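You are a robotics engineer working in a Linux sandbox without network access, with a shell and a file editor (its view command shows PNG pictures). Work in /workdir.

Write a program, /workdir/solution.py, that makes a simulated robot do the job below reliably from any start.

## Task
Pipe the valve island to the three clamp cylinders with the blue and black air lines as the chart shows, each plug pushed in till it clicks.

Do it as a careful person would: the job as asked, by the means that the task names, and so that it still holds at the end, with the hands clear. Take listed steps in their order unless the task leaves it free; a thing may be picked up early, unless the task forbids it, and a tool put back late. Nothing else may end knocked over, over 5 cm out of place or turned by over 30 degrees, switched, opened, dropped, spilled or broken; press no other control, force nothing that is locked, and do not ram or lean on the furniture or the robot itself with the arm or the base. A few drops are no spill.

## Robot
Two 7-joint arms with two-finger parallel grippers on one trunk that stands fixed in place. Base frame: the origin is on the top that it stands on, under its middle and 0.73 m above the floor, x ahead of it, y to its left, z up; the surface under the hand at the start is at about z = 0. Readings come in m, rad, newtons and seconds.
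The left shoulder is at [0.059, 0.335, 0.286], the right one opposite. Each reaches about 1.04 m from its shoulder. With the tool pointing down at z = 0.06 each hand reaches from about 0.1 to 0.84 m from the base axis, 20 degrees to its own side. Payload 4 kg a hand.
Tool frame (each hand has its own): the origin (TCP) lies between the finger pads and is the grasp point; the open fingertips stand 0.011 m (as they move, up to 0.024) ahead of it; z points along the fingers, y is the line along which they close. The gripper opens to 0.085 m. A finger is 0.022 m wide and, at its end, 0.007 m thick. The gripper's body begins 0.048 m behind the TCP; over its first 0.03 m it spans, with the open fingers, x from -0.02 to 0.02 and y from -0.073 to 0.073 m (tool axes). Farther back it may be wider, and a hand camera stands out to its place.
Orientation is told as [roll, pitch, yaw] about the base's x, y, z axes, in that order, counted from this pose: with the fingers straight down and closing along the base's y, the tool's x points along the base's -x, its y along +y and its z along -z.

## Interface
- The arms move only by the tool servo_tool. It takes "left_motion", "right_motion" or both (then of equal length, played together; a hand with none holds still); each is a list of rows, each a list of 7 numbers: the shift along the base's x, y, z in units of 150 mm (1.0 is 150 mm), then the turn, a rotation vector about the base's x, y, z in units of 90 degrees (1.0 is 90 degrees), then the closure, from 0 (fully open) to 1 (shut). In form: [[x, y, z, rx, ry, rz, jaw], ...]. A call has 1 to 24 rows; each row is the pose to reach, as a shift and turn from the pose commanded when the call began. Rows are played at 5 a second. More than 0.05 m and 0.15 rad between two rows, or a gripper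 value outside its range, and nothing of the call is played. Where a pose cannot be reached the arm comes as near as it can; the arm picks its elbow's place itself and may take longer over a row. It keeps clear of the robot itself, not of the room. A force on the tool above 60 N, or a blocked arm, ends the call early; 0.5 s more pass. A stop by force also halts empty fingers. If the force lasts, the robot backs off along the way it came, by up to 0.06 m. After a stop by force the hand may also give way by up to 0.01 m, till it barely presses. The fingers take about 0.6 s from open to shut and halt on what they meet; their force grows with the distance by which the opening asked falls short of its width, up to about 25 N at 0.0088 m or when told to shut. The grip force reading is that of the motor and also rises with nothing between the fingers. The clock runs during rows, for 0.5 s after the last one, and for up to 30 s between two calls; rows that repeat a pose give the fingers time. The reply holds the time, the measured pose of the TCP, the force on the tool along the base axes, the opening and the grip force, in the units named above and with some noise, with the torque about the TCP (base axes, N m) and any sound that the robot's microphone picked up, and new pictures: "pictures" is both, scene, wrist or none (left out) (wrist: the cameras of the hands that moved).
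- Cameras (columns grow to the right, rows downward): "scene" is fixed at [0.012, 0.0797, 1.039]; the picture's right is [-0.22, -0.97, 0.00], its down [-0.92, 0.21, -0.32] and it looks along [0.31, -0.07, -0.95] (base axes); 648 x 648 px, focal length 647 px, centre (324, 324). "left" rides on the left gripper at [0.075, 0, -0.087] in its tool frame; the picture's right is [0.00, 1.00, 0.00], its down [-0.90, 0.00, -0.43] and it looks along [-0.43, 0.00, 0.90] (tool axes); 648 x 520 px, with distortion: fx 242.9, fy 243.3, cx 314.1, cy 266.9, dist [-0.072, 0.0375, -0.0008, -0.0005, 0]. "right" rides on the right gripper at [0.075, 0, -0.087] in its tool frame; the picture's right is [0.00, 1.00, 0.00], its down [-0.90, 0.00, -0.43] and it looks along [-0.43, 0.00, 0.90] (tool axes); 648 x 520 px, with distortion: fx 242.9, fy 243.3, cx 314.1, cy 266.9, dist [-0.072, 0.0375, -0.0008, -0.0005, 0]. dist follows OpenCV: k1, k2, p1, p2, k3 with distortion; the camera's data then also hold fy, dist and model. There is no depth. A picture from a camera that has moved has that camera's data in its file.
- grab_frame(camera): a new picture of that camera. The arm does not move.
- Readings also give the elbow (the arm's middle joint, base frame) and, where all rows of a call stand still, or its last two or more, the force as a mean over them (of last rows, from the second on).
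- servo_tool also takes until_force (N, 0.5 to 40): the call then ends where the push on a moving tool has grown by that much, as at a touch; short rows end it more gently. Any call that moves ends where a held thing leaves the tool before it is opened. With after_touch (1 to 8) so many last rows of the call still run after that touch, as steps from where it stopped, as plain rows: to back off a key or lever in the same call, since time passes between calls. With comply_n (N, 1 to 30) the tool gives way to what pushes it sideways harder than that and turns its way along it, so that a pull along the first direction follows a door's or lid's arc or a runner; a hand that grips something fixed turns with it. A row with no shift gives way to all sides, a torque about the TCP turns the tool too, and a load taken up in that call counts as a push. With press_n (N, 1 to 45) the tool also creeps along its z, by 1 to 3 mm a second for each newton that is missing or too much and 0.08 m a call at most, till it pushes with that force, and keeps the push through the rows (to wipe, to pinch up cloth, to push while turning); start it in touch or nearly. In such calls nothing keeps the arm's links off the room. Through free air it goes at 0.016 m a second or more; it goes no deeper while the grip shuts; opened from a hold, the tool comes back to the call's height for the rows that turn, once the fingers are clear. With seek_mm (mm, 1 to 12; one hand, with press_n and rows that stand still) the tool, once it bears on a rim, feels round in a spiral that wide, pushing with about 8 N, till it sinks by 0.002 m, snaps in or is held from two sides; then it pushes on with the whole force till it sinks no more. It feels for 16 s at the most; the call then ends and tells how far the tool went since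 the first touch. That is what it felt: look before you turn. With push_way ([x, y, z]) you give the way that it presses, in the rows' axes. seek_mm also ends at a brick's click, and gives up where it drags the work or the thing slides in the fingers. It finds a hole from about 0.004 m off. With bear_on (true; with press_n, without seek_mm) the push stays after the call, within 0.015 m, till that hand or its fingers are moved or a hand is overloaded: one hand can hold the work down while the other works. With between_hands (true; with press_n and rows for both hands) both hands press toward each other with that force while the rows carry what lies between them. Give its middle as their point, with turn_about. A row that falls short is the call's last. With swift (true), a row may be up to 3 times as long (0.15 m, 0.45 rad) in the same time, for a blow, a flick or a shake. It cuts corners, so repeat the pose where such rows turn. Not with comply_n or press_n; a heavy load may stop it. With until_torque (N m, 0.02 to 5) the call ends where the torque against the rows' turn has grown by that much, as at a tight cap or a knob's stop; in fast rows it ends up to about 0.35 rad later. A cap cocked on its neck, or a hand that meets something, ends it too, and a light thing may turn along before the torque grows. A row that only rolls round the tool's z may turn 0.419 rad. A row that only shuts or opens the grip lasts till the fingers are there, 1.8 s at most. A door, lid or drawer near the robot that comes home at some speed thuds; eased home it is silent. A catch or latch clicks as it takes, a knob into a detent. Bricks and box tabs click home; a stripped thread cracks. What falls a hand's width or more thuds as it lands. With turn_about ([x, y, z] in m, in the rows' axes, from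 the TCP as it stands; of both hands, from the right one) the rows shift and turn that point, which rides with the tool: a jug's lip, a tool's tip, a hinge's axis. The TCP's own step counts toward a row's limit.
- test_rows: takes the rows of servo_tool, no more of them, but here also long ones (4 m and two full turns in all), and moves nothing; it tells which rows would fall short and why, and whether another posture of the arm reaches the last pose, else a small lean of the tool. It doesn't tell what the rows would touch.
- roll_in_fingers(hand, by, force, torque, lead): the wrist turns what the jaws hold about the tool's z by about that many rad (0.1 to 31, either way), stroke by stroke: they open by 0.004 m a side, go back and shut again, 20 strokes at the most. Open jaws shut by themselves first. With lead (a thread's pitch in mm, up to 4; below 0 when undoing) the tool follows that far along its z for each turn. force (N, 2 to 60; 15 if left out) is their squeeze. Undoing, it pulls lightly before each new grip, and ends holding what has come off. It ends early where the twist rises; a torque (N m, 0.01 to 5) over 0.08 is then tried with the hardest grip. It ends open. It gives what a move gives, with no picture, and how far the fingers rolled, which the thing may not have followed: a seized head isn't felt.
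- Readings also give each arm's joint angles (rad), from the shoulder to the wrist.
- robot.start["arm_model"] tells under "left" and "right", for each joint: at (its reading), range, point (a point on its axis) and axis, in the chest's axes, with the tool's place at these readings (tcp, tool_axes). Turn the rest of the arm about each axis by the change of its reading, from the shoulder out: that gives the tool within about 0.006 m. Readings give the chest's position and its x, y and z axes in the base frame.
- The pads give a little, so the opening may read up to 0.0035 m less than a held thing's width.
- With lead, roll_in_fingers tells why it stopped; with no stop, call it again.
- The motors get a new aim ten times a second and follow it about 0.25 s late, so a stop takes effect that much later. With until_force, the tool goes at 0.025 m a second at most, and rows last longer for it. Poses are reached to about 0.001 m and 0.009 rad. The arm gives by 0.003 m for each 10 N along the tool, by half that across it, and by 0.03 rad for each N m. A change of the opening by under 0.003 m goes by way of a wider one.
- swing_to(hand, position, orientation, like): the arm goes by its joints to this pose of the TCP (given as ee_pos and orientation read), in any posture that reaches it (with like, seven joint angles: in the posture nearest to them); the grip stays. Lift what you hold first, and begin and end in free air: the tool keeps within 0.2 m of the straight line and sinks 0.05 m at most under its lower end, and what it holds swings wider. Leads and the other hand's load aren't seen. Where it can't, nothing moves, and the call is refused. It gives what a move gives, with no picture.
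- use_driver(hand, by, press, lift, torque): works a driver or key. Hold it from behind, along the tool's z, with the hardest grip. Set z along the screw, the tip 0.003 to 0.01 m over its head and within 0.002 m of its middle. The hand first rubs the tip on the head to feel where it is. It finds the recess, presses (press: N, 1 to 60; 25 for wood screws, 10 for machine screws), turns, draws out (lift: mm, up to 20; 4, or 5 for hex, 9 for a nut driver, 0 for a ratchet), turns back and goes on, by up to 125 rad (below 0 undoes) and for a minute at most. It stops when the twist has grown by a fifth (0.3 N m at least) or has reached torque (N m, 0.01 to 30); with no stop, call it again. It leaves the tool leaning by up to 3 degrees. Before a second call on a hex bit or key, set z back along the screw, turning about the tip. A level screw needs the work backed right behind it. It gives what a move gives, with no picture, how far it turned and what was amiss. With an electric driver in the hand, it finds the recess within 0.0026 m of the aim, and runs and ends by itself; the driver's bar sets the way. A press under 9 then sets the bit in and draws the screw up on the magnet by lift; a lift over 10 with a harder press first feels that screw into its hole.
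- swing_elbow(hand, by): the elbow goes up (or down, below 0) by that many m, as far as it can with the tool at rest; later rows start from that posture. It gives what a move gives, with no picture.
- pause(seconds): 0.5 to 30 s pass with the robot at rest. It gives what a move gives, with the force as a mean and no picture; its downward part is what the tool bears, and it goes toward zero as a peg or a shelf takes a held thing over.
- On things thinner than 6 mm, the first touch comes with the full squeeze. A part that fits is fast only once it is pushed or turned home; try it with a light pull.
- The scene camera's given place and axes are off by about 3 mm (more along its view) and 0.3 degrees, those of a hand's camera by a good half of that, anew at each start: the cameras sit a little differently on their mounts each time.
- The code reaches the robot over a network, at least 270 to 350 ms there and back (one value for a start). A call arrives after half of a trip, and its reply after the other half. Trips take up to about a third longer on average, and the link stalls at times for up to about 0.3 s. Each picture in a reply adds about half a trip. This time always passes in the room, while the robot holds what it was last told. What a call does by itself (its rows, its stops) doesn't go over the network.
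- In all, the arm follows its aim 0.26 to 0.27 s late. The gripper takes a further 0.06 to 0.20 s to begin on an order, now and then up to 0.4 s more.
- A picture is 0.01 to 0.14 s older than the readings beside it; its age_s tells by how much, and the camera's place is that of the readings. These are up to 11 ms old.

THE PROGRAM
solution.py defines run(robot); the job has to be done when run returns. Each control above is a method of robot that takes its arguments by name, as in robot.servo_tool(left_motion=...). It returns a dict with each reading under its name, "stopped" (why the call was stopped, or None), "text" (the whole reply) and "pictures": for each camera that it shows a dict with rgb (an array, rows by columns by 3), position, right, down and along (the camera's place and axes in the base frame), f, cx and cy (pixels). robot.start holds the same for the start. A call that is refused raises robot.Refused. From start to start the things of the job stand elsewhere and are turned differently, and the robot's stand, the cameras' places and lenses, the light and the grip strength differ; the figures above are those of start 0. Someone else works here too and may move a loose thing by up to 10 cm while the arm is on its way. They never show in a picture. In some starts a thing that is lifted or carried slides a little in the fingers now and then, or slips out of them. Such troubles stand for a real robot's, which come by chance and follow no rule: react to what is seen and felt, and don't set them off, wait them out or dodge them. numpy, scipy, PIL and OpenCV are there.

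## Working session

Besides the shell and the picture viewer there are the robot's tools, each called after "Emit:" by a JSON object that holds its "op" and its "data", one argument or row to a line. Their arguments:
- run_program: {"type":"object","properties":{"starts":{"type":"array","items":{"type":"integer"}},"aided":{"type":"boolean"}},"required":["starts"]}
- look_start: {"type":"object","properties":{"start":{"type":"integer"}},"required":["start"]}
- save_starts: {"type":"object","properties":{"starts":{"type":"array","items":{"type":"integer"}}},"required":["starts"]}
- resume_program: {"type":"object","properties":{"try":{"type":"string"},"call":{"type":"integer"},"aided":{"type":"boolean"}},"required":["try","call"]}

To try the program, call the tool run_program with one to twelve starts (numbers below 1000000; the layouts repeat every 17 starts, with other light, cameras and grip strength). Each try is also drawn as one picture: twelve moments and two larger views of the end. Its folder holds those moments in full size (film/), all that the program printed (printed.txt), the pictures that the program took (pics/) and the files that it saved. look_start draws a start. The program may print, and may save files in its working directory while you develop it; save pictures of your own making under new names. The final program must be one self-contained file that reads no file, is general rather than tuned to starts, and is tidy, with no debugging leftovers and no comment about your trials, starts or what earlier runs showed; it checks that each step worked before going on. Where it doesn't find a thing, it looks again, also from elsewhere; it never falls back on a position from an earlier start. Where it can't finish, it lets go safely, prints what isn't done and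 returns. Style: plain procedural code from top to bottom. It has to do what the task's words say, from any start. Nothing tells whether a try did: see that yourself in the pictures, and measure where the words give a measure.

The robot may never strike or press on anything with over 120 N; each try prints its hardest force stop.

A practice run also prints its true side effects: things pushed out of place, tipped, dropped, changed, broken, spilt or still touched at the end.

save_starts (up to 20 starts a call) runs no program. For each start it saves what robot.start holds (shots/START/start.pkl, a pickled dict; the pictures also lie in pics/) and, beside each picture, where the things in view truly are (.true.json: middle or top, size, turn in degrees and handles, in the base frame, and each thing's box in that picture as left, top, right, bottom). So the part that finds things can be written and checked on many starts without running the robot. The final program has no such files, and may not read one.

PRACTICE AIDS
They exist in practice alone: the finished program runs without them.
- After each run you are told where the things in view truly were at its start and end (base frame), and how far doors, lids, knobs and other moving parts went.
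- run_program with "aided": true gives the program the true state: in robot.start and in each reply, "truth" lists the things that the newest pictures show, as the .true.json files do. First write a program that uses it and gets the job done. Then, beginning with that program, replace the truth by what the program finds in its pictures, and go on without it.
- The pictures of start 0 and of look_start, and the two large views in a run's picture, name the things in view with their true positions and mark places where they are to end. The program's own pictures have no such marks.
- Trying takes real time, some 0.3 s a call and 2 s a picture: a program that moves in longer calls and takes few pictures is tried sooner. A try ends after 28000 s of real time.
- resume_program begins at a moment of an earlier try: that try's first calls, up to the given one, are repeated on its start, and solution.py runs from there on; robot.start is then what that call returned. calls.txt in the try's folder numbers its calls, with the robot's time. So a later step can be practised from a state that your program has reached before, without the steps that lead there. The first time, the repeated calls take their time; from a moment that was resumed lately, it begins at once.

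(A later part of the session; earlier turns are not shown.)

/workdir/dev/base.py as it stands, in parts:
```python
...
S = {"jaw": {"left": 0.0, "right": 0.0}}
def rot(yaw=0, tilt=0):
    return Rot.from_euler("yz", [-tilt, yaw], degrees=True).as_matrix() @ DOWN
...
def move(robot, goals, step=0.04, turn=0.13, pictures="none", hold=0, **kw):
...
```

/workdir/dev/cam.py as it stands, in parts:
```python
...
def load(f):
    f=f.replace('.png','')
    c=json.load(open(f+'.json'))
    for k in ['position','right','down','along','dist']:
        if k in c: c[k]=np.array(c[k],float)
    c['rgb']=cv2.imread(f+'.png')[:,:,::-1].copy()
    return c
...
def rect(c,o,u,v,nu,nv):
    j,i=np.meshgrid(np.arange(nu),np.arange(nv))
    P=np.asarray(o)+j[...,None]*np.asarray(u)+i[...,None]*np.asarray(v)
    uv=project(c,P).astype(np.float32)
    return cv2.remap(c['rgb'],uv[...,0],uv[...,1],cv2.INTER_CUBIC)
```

View /workdir/v/a.png

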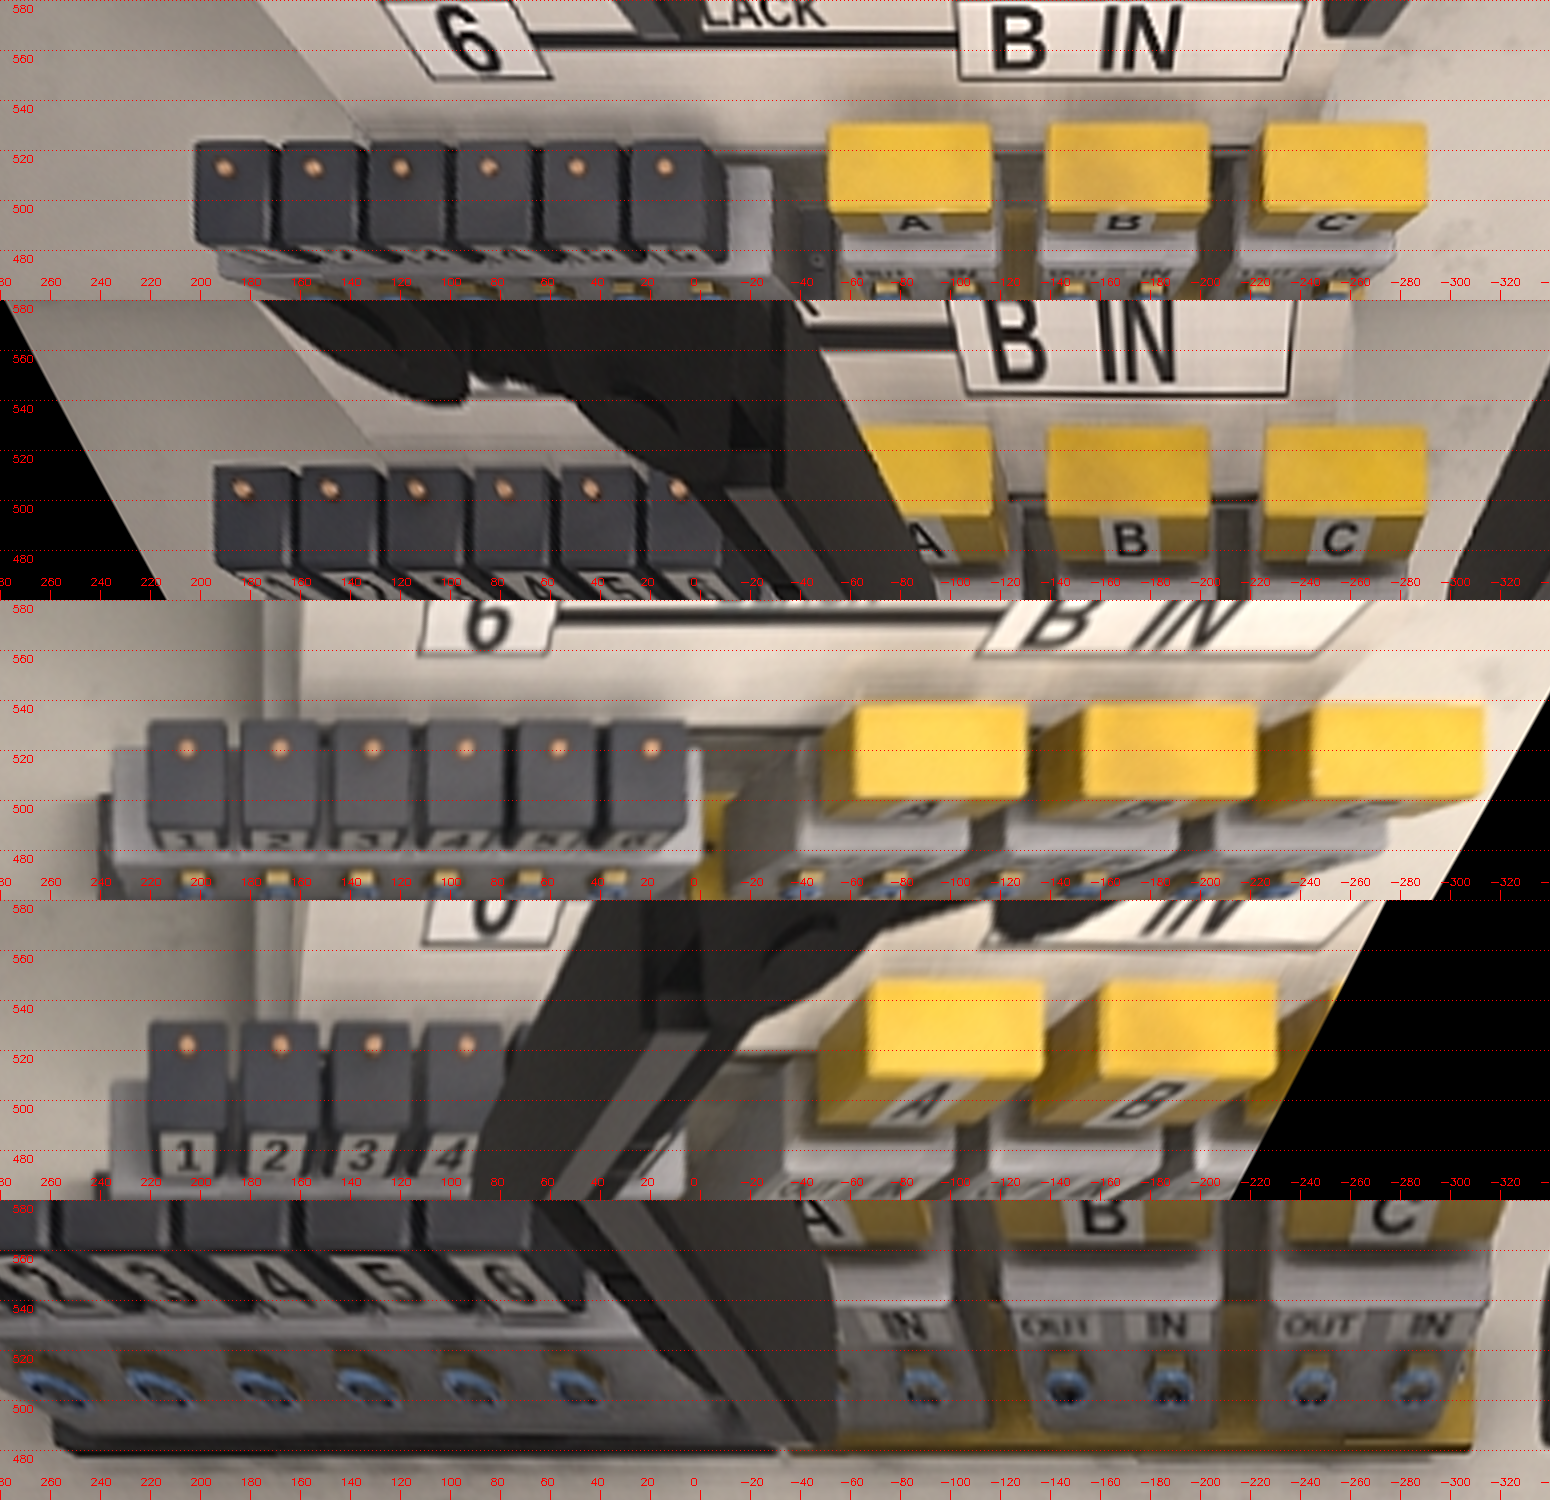

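```bash
cd /workdir; cat > /tmp/t.py <<'EOF'
import sys; sys.path.insert(0,'dev')
from cam import *
import json
for i in range(17):
    c=load(f'shots/{i}/pics/000_right')
    im=rect(c,[0.70,0.4,0.099],[0,-0.001,0],[-0.001,0,0],900,400).astype(np.float32)
    yel=np.clip((np.minimum(im[...,0],im[...,1]*1.2)-im[...,2]*1.3)/100,0,1.5).astype(np.float32)
    T=np.zeros((55,260),np.float32)
    for k in range(3): T[10:45,10+87*k:75+87*k]=1
    m=cv2.matchTemplate(yel,T,cv2.TM_CCOEFF_NORMED)
    v,u=np.unravel_index(m.argmax(),m.shape)
    X=0.70-(v+27)*0.001; Y=0.4-(u+129)*0.001
    ring=X-0.0365
    pl={}
    for cam in ['scene','left','right']:
        for th in json.load(open(f'shots/{i}/pics/000_{cam}.true.json'))['things']:
            if 'plug' in th['name']: pl[tuple(th['centre'])]=th['yaw']
    near=[(round(ring-p[0],3),round(p[1]-Y,3),y) for p,y in pl.items() if ring-p[0]<0.05]
    base=[(p[:2],round(float(np.hypot(p[0]-.06,abs(p[1])-.335)),3)) for p,y in pl.items() if np.hypot(p[0]-.06,abs(p[1])-.335)<0.245]
    print(i,'ring %.3f Y %.3f q %.2f'%(ring,Y,m.max()),'NEAR',[tuple(map(float,n)) for n in near],'BASE',base)
EOF
python3 /tmp/t.py
```

```text
0 ring 0.478 Y -0.171 q 0.95 NEAR [(0.04, -0.022, -180.0)] BASE [((0.232, 0.176), 0.234), ((0.155, -0.358), 0.098), ((0.267, -0.313), 0.208), ((0.229, 0.272), 0.18)]
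1 ring 0.474 Y -0.173 q 0.86 NEAR [(0.004, -0.043, -154.0)] BASE [((0.218, 0.292), 0.164), ((0.239, -0.216), 0.215), ((0.194, 0.199), 0.191), ((0.301, -0.328), 0.241), ((0.286, 0.284), 0.232)]
2 ring 0.476 Y -0.224 q 0.94 NEAR [(0.036, 0.515, 1.0), (0.031, -0.025, -179.0)] BASE [((0.206, 0.17), 0.22), ((0.177, -0.369), 0.122), ((0.284, 0.304), 0.226), ((0.268, -0.236), 0.23)]
3 ring 0.308 Y 0.107 q 1.00 NEAR [(0.032, -0.264, -176.0), (0.032, 0.248, -13.0), (0.007, 0.183, 3.0), (-0.024, -0.356, -177.0), (-0.156, 0.246, -1.0), (-0.146, -0.294, 179.0)] BASE [((0.2, 0.258), 0.16), ((0.216, -0.276), 0.167), ((0.219, 0.376), 0.164), ((0.276, 0.355), 0.217), ((0.14, -0.167), 0.186)]
4 ring 0.501 Y -0.344 q 1.00 NEAR [(0.045, 0.56, -12.0), (0.039, 0.792, -1.0), (0.046, 0.252, 179.0)] BASE [((0.246, 0.421), 0.205), ((0.156, -0.111), 0.244)]
5 ring 0.474 Y -0.173 q 0.93 NEAR [(0.033, 0.283, 21.0), (0.027, -0.235, -166.0)] BASE [((0.244, -0.395), 0.194), ((0.251, 0.333), 0.191), ((0.154, -0.198), 0.166), ((0.276, -0.305), 0.218), ((0.301, 0.313), 0.242)]
6 ring 0.425 Y -0.127 q 0.93 NEAR [(0.034, 0.361, 2.0), (0.019, -0.179, -178.0)] BASE [((0.211, 0.374), 0.156), ((0.178, -0.165), 0.207), ((0.273, 0.412), 0.226), ((0.158, 0.344), 0.098), ((0.131, -0.195), 0.157)]
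7 ring 0.296 Y 0.116 q 1.00 NEAR [(0.046, 0.01, 5.0), (0.005, -0.528, -176.0), (-0.102, 0.054, 0.0), (-0.091, -0.486, 179.0), (-0.064, 0.203, -3.0), (-0.026, -0.333, 170.0)] BASE [((0.142, 0.296), 0.091), ((0.128, -0.244), 0.114), ((0.201, 0.351), 0.142), ((0.212, -0.189), 0.211), ((0.292, -0.412), 0.244)]
8 ring 0.362 Y -0.181 q 1.00 NEAR [(0.013, 0.489, 5.0), (-0.048, -0.046, -171.0), (0.04, 0.338, -2.0)] BASE [((0.185, -0.413), 0.147), ((0.239, 0.246), 0.2), ((0.157, -0.289), 0.107), ((0.182, 0.208), 0.176), ((0.243, -0.325), 0.183), ((0.299, -0.382), 0.244)]
9 ring 0.474 Y -0.176 q 0.94 NEAR [(0.04, -0.188, -179.0)] BASE [((0.201, 0.184), 0.207), ((0.174, -0.355), 0.116), ((0.203, -0.286), 0.151)]
10 ring 0.472 Y -0.173 q 0.92 NEAR [(0.021, 0.437, -9.0)] BASE [((0.15, 0.251), 0.123), ((0.214, -0.285), 0.162), ((0.238, -0.213), 0.216)]
11 ring 0.332 Y 0.069 q 1.00 NEAR [(0.027, 0.283, -2.0), (0.047, -0.256, 178.0), (0.003, 0.166, -2.0), (0.024, -0.368, 169.0)] BASE [((0.136, 0.181), 0.172), ((0.169, -0.328), 0.109), ((0.187, 0.344), 0.127), ((0.158, -0.13), 0.227), ((0.158, 0.27), 0.118), ((0.249, -0.261), 0.203)]
12 ring 0.474 Y -0.224 q 0.93 NEAR [(0.019, 0.323, -9.0)] BASE [((0.146, 0.206), 0.155), ((0.196, -0.331), 0.136), ((0.272, -0.262), 0.224)]
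13 ring 0.478 Y -0.175 q 0.92 NEAR [] BASE [((0.148, 0.273), 0.108), ((0.189, -0.266), 0.146), ((0.264, 0.246), 0.223), ((0.27, -0.294), 0.214)]
14 ring 0.474 Y -0.274 q 0.94 NEAR [(0.01, 0.375, 0.0), (0.01, -0.165, -180.0)] BASE [((0.197, -0.385), 0.146)]
15 ring 0.474 Y -0.120 q 0.93 NEAR [(0.03, -0.19, -172.0)] BASE [((0.218, 0.305), 0.161), ((0.175, -0.234), 0.153), ((0.286, 0.299), 0.229), ((0.277, -0.241), 0.236)]
16 ring 0.360 Y -0.078 q 1.00 NEAR [(-0.104, 0.291, -21.0), (0.021, -0.23, 171.0), (-0.049, 0.383, -1.0), (-0.091, -0.156, -175.0)] BASE [((0.198, 0.232), 0.172), ((0.18, -0.305), 0.124), ((0.162, 0.339), 0.102), ((0.233, -0.351), 0.174)]
```

```bash
cd /workdir; cat > /tmp/t.py <<'EOF'
import sys; sys.path.insert(0,'dev')
from cam import *
rows=[]
for side in ['left','right']:
  r=[]
  for i in [0,1,2,3,4,5,12,15]:
    c=load(f'shots/{i}/pics/000_{side}')
    a=np.hstack([c['rgb'][295:375,195:240],c['rgb'][295:375,390:435]])
    a=cv2.resize(a,None,fx=2.5,fy=2.5,interpolation=cv2.INTER_CUBIC); a[25,::3]=(255,0,0); a[::3,85]=(255,0,0); a[::3,138]=(255,0,0)
    r.append(a)
  rows.append(np.hstack(r))
cv2.imwrite('v/a.png',np.vstack(rows)[:,:,::-1])
EOF
python3 /tmp/t.py
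cat dev/base.py dev/cam.py > solution.py; cat >> solution.py <<'EOF'
def unit(cams):
    best=None
    for c in cams:
        im=rect(c,[0.70,0.4,0.099],[0,-0.001,0],[-0.001,0,0],900,400).astype(np.float32)
        yel=np.clip((np.minimum(im[...,0],im[...,1]*1.2)-im[...,2]*1.3)/100,0,1).astype(np.float32)
        best=yel if best is None else np.maximum(best,yel)
    T=np.zeros((55,260),np.float32)
    for k in range(3): T[10:45,10+87*k:75+87*k]=1
    T[45:]=0.5*T[40]
    m=cv2.matchTemplate(best,T-T.mean(),cv2.TM_CCORR)
    v,u=np.unravel_index(m.argmax(),m.shape)
    return 0.70-(v+27)*0.001-0.0365, 0.4-(u+129)*0.001
def run(robot):
    import io, contextlib, json
    S["r"] = robot.start
    log=[]
    def go(name,goals,**k):
        with contextlib.redirect_stdout(io.StringIO()):
            r=move(robot,goals,pictures="wrist",hold=1,**k)
        log.append((name,{k:v for k,v in r.items()}))
        if r["stopped"]: print(r["stopped"])
        return r
    r=go("survey",{"left":([0.31,0.2,0.29],rot(0,0),0.085),"right":([0.31,-0.2,0.29],rot(0,0),0.085)})
    X,Y=unit([r["pictures"]["right"],robot.start["pictures"]["right"]])
    print("unit",X,Y)
    go("chart",{"left":([0.33,0.3,0.33],rot(0,30),0.085),"right":([X-0.10,Y+0.05,0.30],rot(0,45),0.085)})
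    go("ports",{"left":([X-0.09,Y+0.283,0.10],rot(0,20),0.085),"right":([X-0.09,Y,0.10],rot(0,20),0.085)})
    pl=[t for t in robot.start["truth"] if "plug" in t["name"]] if isinstance(robot.start["truth"],list) else []
    seen={}
    for n,rr in log+[("s",robot.start)]:
        for t in rr["truth"]:
            if "plug" in t["name"]: seen[tuple(t["centre"])]=t
    ok=[t for t in seen.values() if np.hypot(t["centre"][0]-.06,abs(t["centre"][1])-.335)>0.24 and t["centre"][0]<X-0.02]
    L=[t for t in ok if abs(t["yaw"])<90][:2]; Rr=[t for t in ok if abs(t["yaw"])>90][:2]
    for k in range(2):
        g={}
        for h,l in (("left",L),("right",Rr)):
            if len(l)>k:
                t=l[k]; yaw=(t["yaw"]+90+180)%360-180
                g[h]=([t["centre"][0],t["centre"][1],0.075 if t["centre"][0]<X-0.07 else 0.1],rot(yaw,0),0.03)
        if g: go("plug",g)
    pickle.dump(log,open("log.pkl","wb"))
EOF
```

```text
(no output)
```

View /workdir/v/a.png

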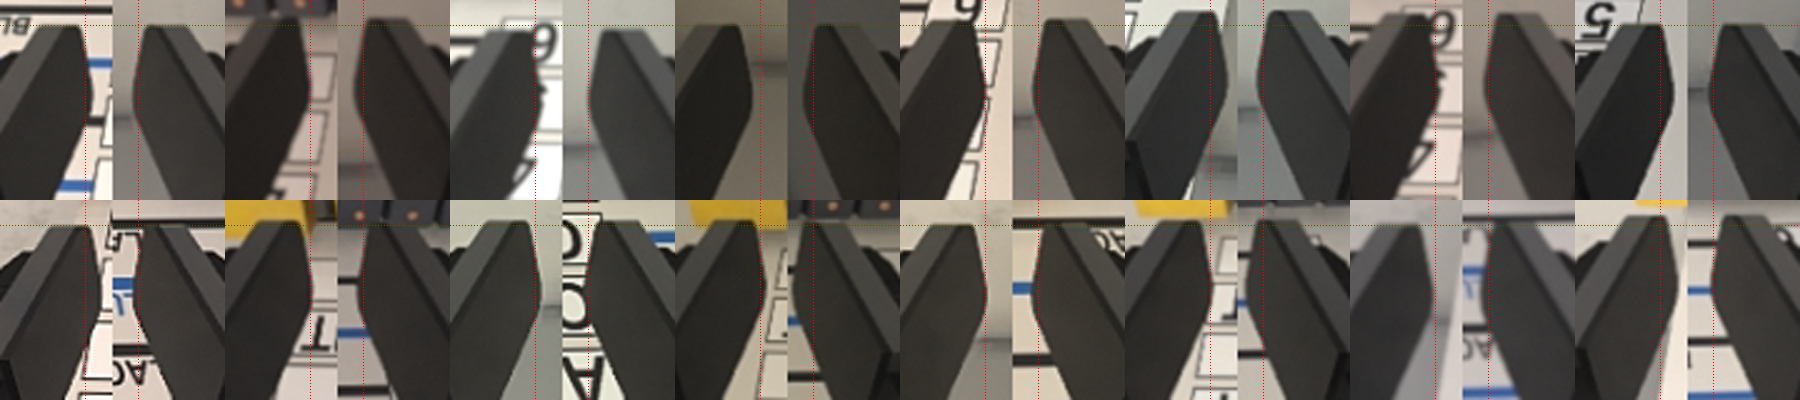

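Emit:
{"op": "run_program", "data": {
  "starts": [0,1,2,3,4,5,6,7,8],
  "aided": true
}}

```text
start 0: the program ran to its end; ended at 15 s after 5 calls; force stops 0; side effects: none; picture: runs/006_start0/film.png
truly, at the start (base frame, m): blue air line middle [0.194, -0.091, 0.003]; blue air plug middle [0.232, 0.176, 0.007], turned -8.0 degrees; blue air plug middle [0.155, -0.358, 0.007], turned 172.0 degrees; black air line middle [0.389, 0.07, 0.003]; black air plug middle [0.321, 0.33, 0.007], turned 12.0 degrees; black air plug middle [0.438, -0.193, 0.007], turned -180.0 degrees; black air line middle [0.278, -0.044, 0.003]; black air plug middle [0.293, 0.226, 0.007], turned 2.0 degrees; black air plug middle [0.267, -0.313, 0.007], turned 177.0 degrees; blue air line middle [0.384, 0.067, 0.003]; blue air plug middle [0.392, 0.33, 0.007], turned 16.0 degrees; blue air plug middle [0.326, -0.194, 0.007], turned 164.0 degrees; black air line middle [0.303, 0.013, 0.003]; black air plug middle [0.229, 0.272, 0.007], turned 11.0 degrees; black air plug middle [0.369, -0.248, 0.007], turned -164.0 degrees; blue air line middle [0.403, -0.074, 0.004]
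truly, at the end (base frame, m): blue air line middle [0.194, -0.091, 0.003]; blue air plug middle [0.232, 0.176, 0.007], turned -8.0 degrees; blue air plug middle [0.155, -0.358, 0.007], turned 172.0 degrees; black air line middle [0.389, 0.07, 0.003]; black air plug middle [0.321, 0.33, 0.007], turned 12.0 degrees; black air plug middle [0.438, -0.193, 0.007], turned -180.0 degrees; black air line middle [0.278, -0.044, 0.003]; black air plug middle [0.293, 0.226, 0.007], turned 2.0 degrees; black air plug middle [0.267, -0.313, 0.007], turned 177.0 degrees; blue air line middle [0.384, 0.067, 0.003]; blue air plug middle [0.392, 0.33, 0.007], turned 16.0 degrees; blue air plug middle [0.326, -0.194, 0.007], turned 164.0 degrees; black air line middle [0.303, 0.013, 0.003]; black air plug middle [0.229, 0.272, 0.007], turned 11.0 degrees; black air plug middle [0.369, -0.248, 0.007], turned -164.0 degrees; blue air line middle [0.403, -0.074, 0.004]
unit 0.4784999999999999 -0.17100000000000004

start 1: the program ran to its end; ended at 15 s after 5 calls; force stops 0; side effects: none; picture: runs/006_start1/film.png
truly, at the start (base frame, m): blue air line middle [0.263, 0.043, 0.003]; blue air plug middle [0.218, 0.292, 0.007], turned 32.0 degrees; blue air plug middle [0.239, -0.216, 0.007], turned -170.0 degrees; black air line middle [0.33, 0.086, 0.003]; black air plug middle [0.334, 0.356, 0.007], turned 0.0 degrees; black air plug middle [0.327, -0.184, 0.007], turned 179.0 degrees; black air line middle [0.248, -0.064, 0.003]; black air plug middle [0.194, 0.199, 0.007], turned 8.0 degrees; black air plug middle [0.301, -0.328, 0.007], turned -169.0 degrees; blue air line middle [0.387, 0.039, 0.004]; blue air plug middle [0.286, 0.284, 0.007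], turned 42.0 degrees; blue air plug middle [0.47, -0.216, 0.007], turned -154.0 degrees; black air line middle [0.364, -0.082, 0.003]; black air plug middle [0.371, 0.188, 0.007], turned -1.0 degrees; black air plug middle [0.368, -0.352, 0.007], turned -179.0 degrees; blue air line middle [0.437, -0.028, 0.003]
truly, at the end (base frame, m): blue air line middle [0.263, 0.043, 0.003]; blue air plug middle [0.218, 0.292, 0.007], turned 32.0 degrees; blue air plug middle [0.239, -0.216, 0.007], turned -170.0 degrees; black air line middle [0.33, 0.086, 0.003]; black air plug middle [0.334, 0.356, 0.007], turned 0.0 degrees; black air plug middle [0.327, -0.184, 0.007], turned 179.0 degrees; black air line middle [0.248, -0.064, 0.003]; black air plug middle [0.194, 0.199, 0.007], turned 8.0 degrees; black air plug middle [0.301, -0.328, 0.007], turned -169.0 degrees; blue air line middle [0.387, 0.039, 0.004]; blue air plug middle [0.286, 0.284, 0.007], turned 42.0 degrees; blue air plug middle [0.47, -0.216, 0.007], turned -154.0 degrees; black air line middle [0.364, -0.082, 0.003]; black air plug middle [0.371, 0.188, 0.007], turned -1.0 degrees; black air plug middle [0.368, -0.352, 0.007], turned -179.0 degrees; blue air line middle [0.437, -0.028, 0.003]
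unit 0.47550000000000003 -0.17400000000000004

start 2: the program ran to its end; ended at 16 s after 5 calls; force stops 0; side effects: none; picture: runs/006_start2/film.png
truly, at the start (base frame, m): blue air line middle [0.192, -0.099, 0.003]; blue air plug middle [0.206, 0.17, 0.007], turned -3.0 degrees; blue air plug middle [0.177, -0.369, 0.007], turned 177.0 degrees; black air line middle [0.275, 0.034, 0.003]; black air plug middle [0.284, 0.304, 0.007], turned -2.0 degrees; black air plug middle [0.268, -0.236, 0.007], turned 178.0 degrees; black air line middle [0.308, -0.158, 0.003]; black air plug middle [0.318, 0.111, 0.007], turned -2.0 degrees; black air plug middle [0.298, -0.428, 0.007], turned 178.0 degrees; blue air line middle [0.443, 0.021, 0.003]; blue air plug middle [0.44, 0.291, 0.007], turned 1.0 degrees; blue air plug middle [0.445, -0.249, 0.007], turned -179.0 degrees; black air line middle [0.386, -0.147, 0.003]; black air plug middle [0.385, 0.122, 0.007], turned -8.0 degrees; black air plug middle [0.407, -0.416, 0.007], turned -175.0 degrees; blue air line middle [0.354, -0.023, 0.003]
truly, at the end (base frame, m): blue air line middle [0.192, -0.099, 0.003]; blue air plug middle [0.206, 0.17, 0.007], turned -3.0 degrees; blue air plug middle [0.177, -0.369, 0.007], turned 177.0 degrees; black air line middle [0.275, 0.034, 0.003]; black air plug middle [0.284, 0.304, 0.007], turned -2.0 degrees; black air plug middle [0.268, -0.236, 0.007], turned 178.0 degrees; black air line middle [0.308, -0.158, 0.003]; black air plug middle [0.318, 0.111, 0.007], turned -2.0 degrees; blue air line middle [0.443, 0.021, 0.003]; blue air plug middle [0.44, 0.291, 0.007], turned 1.0 degrees; blue air plug middle [0.445, -0.249, 0.007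], turned -179.0 degrees; black air line middle [0.386, -0.147, 0.003]; black air plug middle [0.385, 0.122, 0.007], turned -8.0 degrees; black air plug middle [0.407, -0.416, 0.007], turned -175.0 degrees; blue air line middle [0.354, -0.023, 0.003]; blue air plug middle [0.346, 0.247, 0.007], turned 1.0 degrees
unit 0.47750000000000004 -0.22299999999999998

start 3: the program ran to its end; ended at 15 s after 5 calls; force stops 0; side effects: none; picture: runs/006_start3/film.png
truly, at the start (base frame, m): blue air line middle [0.203, -0.008, 0.003]; blue air plug middle [0.2, 0.258, 0.007], turned -10.0 degrees; blue air plug middle [0.216, -0.276, 0.007], turned -179.0 degrees; black air line middle [0.246, 0.11, 0.003]; black air plug middle [0.219, 0.376, 0.007], turned 1.0 degrees; black air plug middle [0.276, -0.157, 0.007], turned -176.0 degrees; black air line middle [0.203, 0.095, 0.004]; black air plug middle [0.276, 0.355, 0.007], turned -13.0 degrees; black air plug middle [0.14, -0.167, 0.007], turned 165.0 degrees; blue air line middle [0.317, 0.02, 0.003]; blue air plug middle [0.302, 0.29, 0.007], turned 3.0 degrees; blue air plug middle [0.332, -0.249, 0.007], turned -177.0 degrees; black air line middle [0.46, 0.083, 0.003]; black air plug middle [0.464, 0.353, 0.007], turned -1.0 degrees; black air plug middle [0.454, -0.187, 0.007], turned 179.0 degrees; blue air line middle [0.417, 0.016, 0.003]
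truly, at the end (base frame, m): blue air line middle [0.203, -0.008, 0.003]; blue air plug middle [0.2, 0.258, 0.007], turned -10.0 degrees; blue air plug middle [0.216, -0.276, 0.007], turned -179.0 degrees; black air line middle [0.246, 0.11, 0.003]; black air plug middle [0.219, 0.376, 0.007], turned 1.0 degrees; black air plug middle [0.276, -0.157, 0.007], turned -176.0 degrees; black air line middle [0.203, 0.095, 0.004]; black air plug middle [0.276, 0.355, 0.007], turned -13.0 degrees; black air plug middle [0.14, -0.167, 0.007], turned 165.0 degrees; blue air line middle [0.317, 0.02, 0.003]; blue air plug middle [0.302, 0.29, 0.007], turned 3.0 degrees; blue air plug middle [0.332, -0.249, 0.007], turned -177.0 degrees; black air line middle [0.46, 0.083, 0.003]; black air plug middle [0.464, 0.353, 0.007], turned -1.0 degrees; black air plug middle [0.454, -0.187, 0.007], turned 179.0 degrees; blue air line middle [0.417, 0.016, 0.003]
unit 0.4764999999999999 -0.126

start 4: the program ran to its end; ended at 16 s after 5 calls; force stops 0; side effects: none; picture: runs/006_start4/film.png
truly, at the start (base frame, m): blue air line middle [0.201, 0.155, 0.003]; blue air plug middle [0.246, 0.421, 0.007], turned -10.0 degrees; blue air plug middle [0.156, -0.111, 0.007], turned 170.0 degrees; black air line middle [0.283, 0.095, 0.003]; black air plug middle [0.307, 0.364, 0.007], turned -5.0 degrees; black air plug middle [0.261, -0.174, 0.007], turned 175.0 degrees; black air line middle [0.402, -0.046, 0.003]; black air plug middle [0.456, 0.216, 0.007], turned -12.0 degrees; black air plug middle [0.346, -0.308, 0.007], turned 171.0 degrees; blue air line middle [0.459, 0.178, 0.003]; blue air plug middle [0.462, 0.448, 0.007], turned -1.0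 degrees; blue air plug middle [0.455, -0.092, 0.007], turned 179.0 degrees; black air line middle [0.387, 0.011, 0.004]; black air plug middle [0.408, 0.278, 0.007], turned -11.0 degrees; black air plug middle [0.385, -0.256, 0.007], turned 171.0 degrees; blue air line middle [0.38, 0.071, 0.004]
truly, at the end (base frame, m): blue air line middle [0.201, 0.155, 0.003]; blue air plug middle [0.246, 0.421, 0.007], turned -10.0 degrees; blue air plug middle [0.156, -0.111, 0.007], turned 170.0 degrees; black air line middle [0.283, 0.095, 0.003]; black air plug middle [0.307, 0.364, 0.007], turned -5.0 degrees; black air plug middle [0.261, -0.174, 0.007], turned 175.0 degrees; black air line middle [0.402, -0.046, 0.003]; black air plug middle [0.456, 0.216, 0.007], turned -12.0 degrees; black air plug middle [0.346, -0.308, 0.007], turned 171.0 degrees; blue air line middle [0.459, 0.178, 0.003]; blue air plug middle [0.462, 0.448, 0.007], turned -1.0 degrees; blue air plug middle [0.455, -0.092, 0.007], turned 179.0 degrees; black air line middle [0.387, 0.011, 0.004]; black air plug middle [0.408, 0.278, 0.007], turned -11.0 degrees; black air plug middle [0.385, -0.256, 0.007], turned 171.0 degrees; blue air line middle [0.38, 0.071, 0.004]
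unit 0.4784999999999999 -0.07400000000000001
stopped in row 8 (left hand): the arm was blocked (upper arm on something outside); the commanded pose is now the measured one

start 5: the program ran to its end; ended at 16 s after 5 calls; force stops 0; side effects: none; picture: runs/006_start5/film.png
truly, at the start (base frame, m): blue air line middle [0.248, -0.125, 0.003]; blue air plug middle [0.251, 0.145, 0.007], turned -1.0 degrees; blue air plug middle [0.244, -0.395, 0.007], turned 179.0 degrees; black air line middle [0.202, 0.068, 0.003]; black air plug middle [0.251, 0.333, 0.007], turned -10.0 degrees; black air plug middle [0.154, -0.198, 0.007], turned 170.0 degrees; black air line middle [0.29, -0.035, 0.003]; black air plug middle [0.31, 0.234, 0.007], turned -8.0 degrees; black air plug middle [0.276, -0.305, 0.007], turned 176.0 degrees; blue air line middle [0.315, 0.044, 0.003]; blue air plug middle [0.301, 0.313, 0.007], turned 2.0 degrees; blue air plug middle [0.324, -0.226, 0.007], turned -177.0 degrees; black air line middle [0.442, -0.147, 0.003]; black air plug middle [0.441, 0.11, 0.007], turned 21.0 degrees; black air plug middle [0.447, -0.408, 0.007], turned -166.0 degrees; blue air line middle [0.417, 0.019, 0.003]
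truly, at the end (base frame, m): blue air line middle [0.248, -0.125, 0.003]; blue air plug middle [0.251, 0.145, 0.007], turned -1.0 degrees; blue air plug middle [0.244, -0.395, 0.007], turned 179.0 degrees; black air line middle [0.202, 0.068, 0.003]; black air plug middle [0.251, 0.333, 0.007], turned -10.0 degrees; black air plug middle [0.154, -0.198, 0.007], turned 170.0 degrees; black air line middle [0.29, -0.035, 0.003]; black air plug middle [0.31, 0.234, 0.007], turned -8.0 degrees; black air plug middle [0.276, -0.305, 0.007], turned 176.0 degrees; blue air line middle [0.315, 0.044, 0.003]; blue air plug middle [0.301, 0.313, 0.007], turned 2.0 degrees; blue air plug middle [0.324, -0.226, 0.007], turned -177.0 degrees; black air line middle [0.442, -0.147, 0.003]; black air plug middle [0.441, 0.11, 0.007], turned 21.0 degrees; black air plug middle [0.447, -0.408, 0.007], turned -166.0 degrees; blue air line middle [0.417, 0.019, 0.003]
unit 0.4744999999999999 -0.17400000000000004

start 6: the program ran to its end; ended at 18 s after 5 calls; force stops 0; side effects: none; picture: runs/006_start6/film.png
truly, at the start (base frame, m): blue air line middle [0.194, 0.105, 0.003]; blue air plug middle [0.211, 0.374, 0.007], turned -4.0 degrees; blue air plug middle [0.178, -0.165, 0.007], turned 176.0 degrees; black air line middle [0.246, 0.143, 0.003]; black air plug middle [0.273, 0.412, 0.007], turned -6.0 degrees; black air plug middle [0.22, -0.125, 0.007], turned 174.0 degrees; black air line middle [0.144, 0.075, 0.003]; black air plug middle [0.158, 0.344, 0.007], turned -3.0 degrees; black air plug middle [0.131, -0.195, 0.007], turned 177.0 degrees; blue air line middle [0.305, 0.058, 0.003]; blue air plug middle [0.305, 0.328, 0.007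], turned 0.0 degrees; blue air plug middle [0.306, -0.212, 0.007], turned -180.0 degrees; black air line middle [0.399, -0.036, 0.003]; black air plug middle [0.391, 0.234, 0.007], turned 2.0 degrees; black air plug middle [0.406, -0.306, 0.007], turned -178.0 degrees; blue air line middle [0.343, -0.013, 0.003]
truly, at the end (base frame, m): blue air line middle [0.194, 0.105, 0.003]; blue air plug middle [0.211, 0.374, 0.007], turned -4.0 degrees; blue air plug middle [0.178, -0.165, 0.007], turned 176.0 degrees; black air line middle [0.246, 0.143, 0.003]; black air plug middle [0.273, 0.412, 0.007], turned -6.0 degrees; black air plug middle [0.22, -0.125, 0.007], turned 174.0 degrees; black air line middle [0.144, 0.075, 0.003]; black air plug middle [0.158, 0.344, 0.007], turned -3.0 degrees; black air plug middle [0.131, -0.195, 0.007], turned 177.0 degrees; blue air line middle [0.305, 0.058, 0.003]; blue air plug middle [0.305, 0.328, 0.007], turned 0.0 degrees; blue air plug middle [0.306, -0.212, 0.007], turned -180.0 degrees; black air line middle [0.399, -0.036, 0.003]; black air plug middle [0.391, 0.234, 0.007], turned 2.0 degrees; black air plug middle [0.406, -0.306, 0.007], turned -178.0 degrees; blue air line middle [0.343, -0.013, 0.003]
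unit 0.4275 -0.127

start 7: the program ran to its end; ended at 15 s after 5 calls; force stops 0; side effects: none; picture: runs/006_start7/film.png
truly, at the start (base frame, m): blue air line middle [0.135, 0.026, 0.003]; blue air plug middle [0.142, 0.296, 0.007], turned -2.0 degrees; blue air plug middle [0.128, -0.244, 0.007], turned 178.0 degrees; black air line middle [0.206, 0.081, 0.003]; black air plug middle [0.201, 0.351, 0.007], turned 1.0 degrees; black air plug middle [0.212, -0.189, 0.007], turned -179.0 degrees; black air line middle [0.27, -0.143, 0.003]; black air plug middle [0.25, 0.126, 0.007], turned 5.0 degrees; black air plug middle [0.292, -0.412, 0.007], turned -176.0 degrees; blue air line middle [0.393, -0.1, 0.003]; blue air plug middle [0.398, 0.17, 0.007], turned 0.0 degrees; blue air plug middle [0.387, -0.37, 0.007], turned 179.0 degrees; black air line middle [0.346, 0.05, 0.003]; black air plug middle [0.36, 0.319, 0.007], turned -3.0 degrees; black air plug middle [0.322, -0.217, 0.007], turned 170.0 degrees; blue air line middle [0.329, -0.023, 0.006]
truly, at the end (base frame, m): blue air line middle [0.135, 0.026, 0.003]; blue air plug middle [0.142, 0.296, 0.007], turned -2.0 degrees; blue air plug middle [0.128, -0.244, 0.007], turned 178.0 degrees; black air line middle [0.206, 0.081, 0.003]; black air plug middle [0.201, 0.351, 0.007], turned 1.0 degrees; black air plug middle [0.212, -0.189, 0.007], turned -179.0 degrees; black air line middle [0.27, -0.143, 0.003]; black air plug middle [0.25, 0.126, 0.007], turned 5.0 degrees; black air plug middle [0.292, -0.412, 0.007], turned -176.0 degrees; blue air line middle [0.393, -0.1, 0.003]; blue air plug middle [0.398, 0.17, 0.007], turned 0.0 degrees; blue air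 plug middle [0.387, -0.37, 0.007], turned 179.0 degrees; black air line middle [0.346, 0.05, 0.003]; black air plug middle [0.36, 0.319, 0.007], turned -3.0 degrees; black air plug middle [0.322, -0.217, 0.007], turned 170.0 degrees; blue air line middle [0.329, -0.023, 0.006]
unit 0.4235 -0.17200000000000004

start 8: the program ran to its end; ended at 15 s after 5 calls; force stops 0; side effects: none; picture: runs/006_start8/film.png
truly, at the start (base frame, m): blue air line middle [0.17, -0.15, 0.003]; blue air plug middle [0.199, 0.102, 0.007], turned -33.0 degrees; blue air plug middle [0.185, -0.413, 0.007], turned 172.0 degrees; black air line middle [0.198, -0.022, 0.003]; black air plug middle [0.239, 0.246, 0.007], turned -7.0 degrees; black air plug middle [0.157, -0.289, 0.007], turned 171.0 degrees; black air line middle [0.208, -0.058, 0.003]; black air plug middle [0.182, 0.208, 0.007], turned 0.0 degrees; black air plug middle [0.243, -0.325, 0.007], turned -175.0 degrees; blue air line middle [0.374, 0.04, 0.003]; blue air plug middle [0.35, 0.308, 0.007], turned 5.0 degrees; blue air plug middle [0.411, -0.227, 0.007], turned -171.0 degrees; black air line middle [0.311, -0.113, 0.003]; black air plug middle [0.322, 0.157, 0.007], turned -2.0 degrees; black air plug middle [0.299, -0.382, 0.007], turned 178.0 degrees; blue air line middle [0.4, -0.041, 0.003]
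truly, at the end (base frame, m): blue air line middle [0.17, -0.15, 0.003]; blue air plug middle [0.199, 0.102, 0.007], turned -33.0 degrees; blue air plug middle [0.185, -0.413, 0.007], turned 172.0 degrees; black air line middle [0.198, -0.022, 0.003]; black air plug middle [0.239, 0.246, 0.007], turned -7.0 degrees; black air plug middle [0.157, -0.289, 0.007], turned 171.0 degrees; black air line middle [0.208, -0.058, 0.003]; black air plug middle [0.182, 0.208, 0.007], turned 0.0 degrees; black air plug middle [0.243, -0.325, 0.007], turned -175.0 degrees; blue air line middle [0.374, 0.04, 0.003]; blue air plug middle [0.35, 0.308, 0.007], turned 5.0 degrees; blue air plug middle [0.411, -0.227, 0.007], turned -171.0 degrees; black air line middle [0.311, -0.113, 0.003]; black air plug middle [0.322, 0.157, 0.007], turned -2.0 degrees; black air plug middle [0.299, -0.382, 0.007], turned 178.0 degrees; blue air line middle [0.4, -0.041, 0.003]
unit 0.4255 -0.22299999999999998
stopped in row 2 (left hand): the arm was blocked (upper arm on something outside); the commanded pose is now the measured one
```

```bash
cd /workdir; python3 - <<'EOF'
import pickle,numpy as np
for s in (4,8):
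    log=pickle.load(open(f'runs/006_start{s}/log.pkl','rb'))
    for n,r in log:
        print(s,n,r['left_ee_pos'],r['left_orientation'],r['left_joint angles'],'elbow',r['left_elbow'],'| R',r['right_ee_pos'],r['right_joint angles'],r['right_elbow'],(r['stopped'] or '')[:40])
EOF
ls runs/006_start4/film | tr '\n' ' '
```

```text
4 survey [0.3097, 0.2003, 0.2888] [0.002, -0.001, 0.002] [-0.862, 0.431, -1.777, 1.929, 0.438, 1.33, 2.094] elbow [0.1593, 0.4695, 0.6731] | R [0.3087, -0.1997, 0.2897] [0.005, -0.026, -0.456, 1.943, -0.012, 1.222, 2.684] [0.0459, -0.3366, 0.7045] 
4 chart [0.3298, 0.2963, 0.3315] [0.011, -0.524, -0.021] [-1.492, 0.67, -2.546, 2.22, 0.853, 1.326, 1.895] elbow [0.0619, 0.5886, 0.6169] | R [0.3793, -0.0233, 0.2996] [0.733, 0.211, -0.611, 2.009, 1.075, 1.059, 1.204] [0.1284, -0.2769, 0.698] stopped in row 8 (left hand): the arm wa
4 ports [0.3882, 0.2094, 0.0994] [0.0, -0.346, 0.0] [-0.311, 0.623, -1.114, 2.405, 1.494, 0.754, 1.18] elbow [0.2859, 0.4108, 0.6307] | R [0.3884, -0.0748, 0.0999] [0.463, 0.515, -0.515, 2.159, 1.107, 0.579, 1.276] [0.2468, -0.2461, 0.6536] 
4 plug [0.3076, 0.3631, 0.0758] [-0.004, -0.005, 1.484] [-0.88, 0.581, -1.018, 2.428, 0.969, 0.611, 0.731] elbow [0.1977, 0.5112, 0.6413] | R [0.1565, -0.1109, 0.0758] [0.845, 0.368, -0.379, 2.468, 0.387, 0.353, -0.164] [0.1626, -0.2198, 0.6792] 
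4 plug [0.4563, 0.216, 0.1009] [0.007, -0.002, 1.368] [-0.365, 0.787, -1.019, 1.888, 0.824, 0.965, 0.73] elbow [0.332, 0.4421, 0.5869] | R [0.2602, -0.1744, 0.0744] [0.307, 0.401, -0.438, 2.424, 0.452, 0.387, 0.342] [0.216, -0.2856, 0.6743] 
8 survey [0.3099, 0.2003, 0.2899] [0.0, -0.002, 0.0] [-0.946, 0.305, -1.716, 1.927, 0.318, 1.274, 2.269] elbow [0.1177, 0.4332, 0.69] | R [0.3097, -0.1997, 0.2902] [-1.026, 0.187, -1.667, 1.925, 0.199, 1.239, 2.433] [0.085, -0.3969, 0.6995] 
8 chart [0.3103, 0.205, 0.293] [0.009, -0.04, -0.007] [-1.033, 0.302, -1.81, 1.944, 0.344, 1.264, 2.258] elbow [0.1113, 0.4393, 0.6898] | R [0.3106, -0.1974, 0.2899] [-1.134, 0.199, -1.819, 1.957, 0.248, 1.203, 2.372] [0.0825, -0.4037, 0.7016] stopped in row 2 (left hand): the arm wa
8 ports [0.3358, 0.0599, 0.0992] [-0.002, -0.351, -0.004] [0.583, 0.497, -0.559, 2.224, 1.136, 0.625, 1.086] elbow [0.229, 0.2272, 0.6579] | R [0.3359, -0.2211, 0.107] [-0.405, 0.794, -1.494, 2.531, 1.464, 1.072, 1.007] [0.3288, -0.455, 0.5862] 
8 plug [0.199, 0.1018, 0.0753] [0.001, -0.002, 0.996] [0.564, 0.447, -0.585, 2.379, 0.581, 0.45, 0.508] elbow [0.2173, 0.24, 0.666] | R [0.2984, -0.3823, 0.0754] [-1.108, 0.85, -1.374, 2.436, 1.161, 0.929, 0.422] [0.1895, -0.6127, 0.5682] 
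8 plug [0.3493, 0.3088, 0.0748] [0.002, 0.0, 1.66] [-0.297, 0.456, -0.473, 2.314, 0.469, 0.461, 0.922] elbow [0.232, 0.3895, 0.6648] | R [0.2987, -0.382, 0.0755] [-1.107, 0.848, -1.374, 2.436, 1.162, 0.929, 0.422] [0.1882, -0.6159, 0.5682] 
00_0s.png 01_0s.png 02_5s.png 03_5s.png 04_5s.png 05_5s.png 06_13s.png 07_13s.png 08_13s.png 09_13s.png 10_16s.png 11_16s.png 
```

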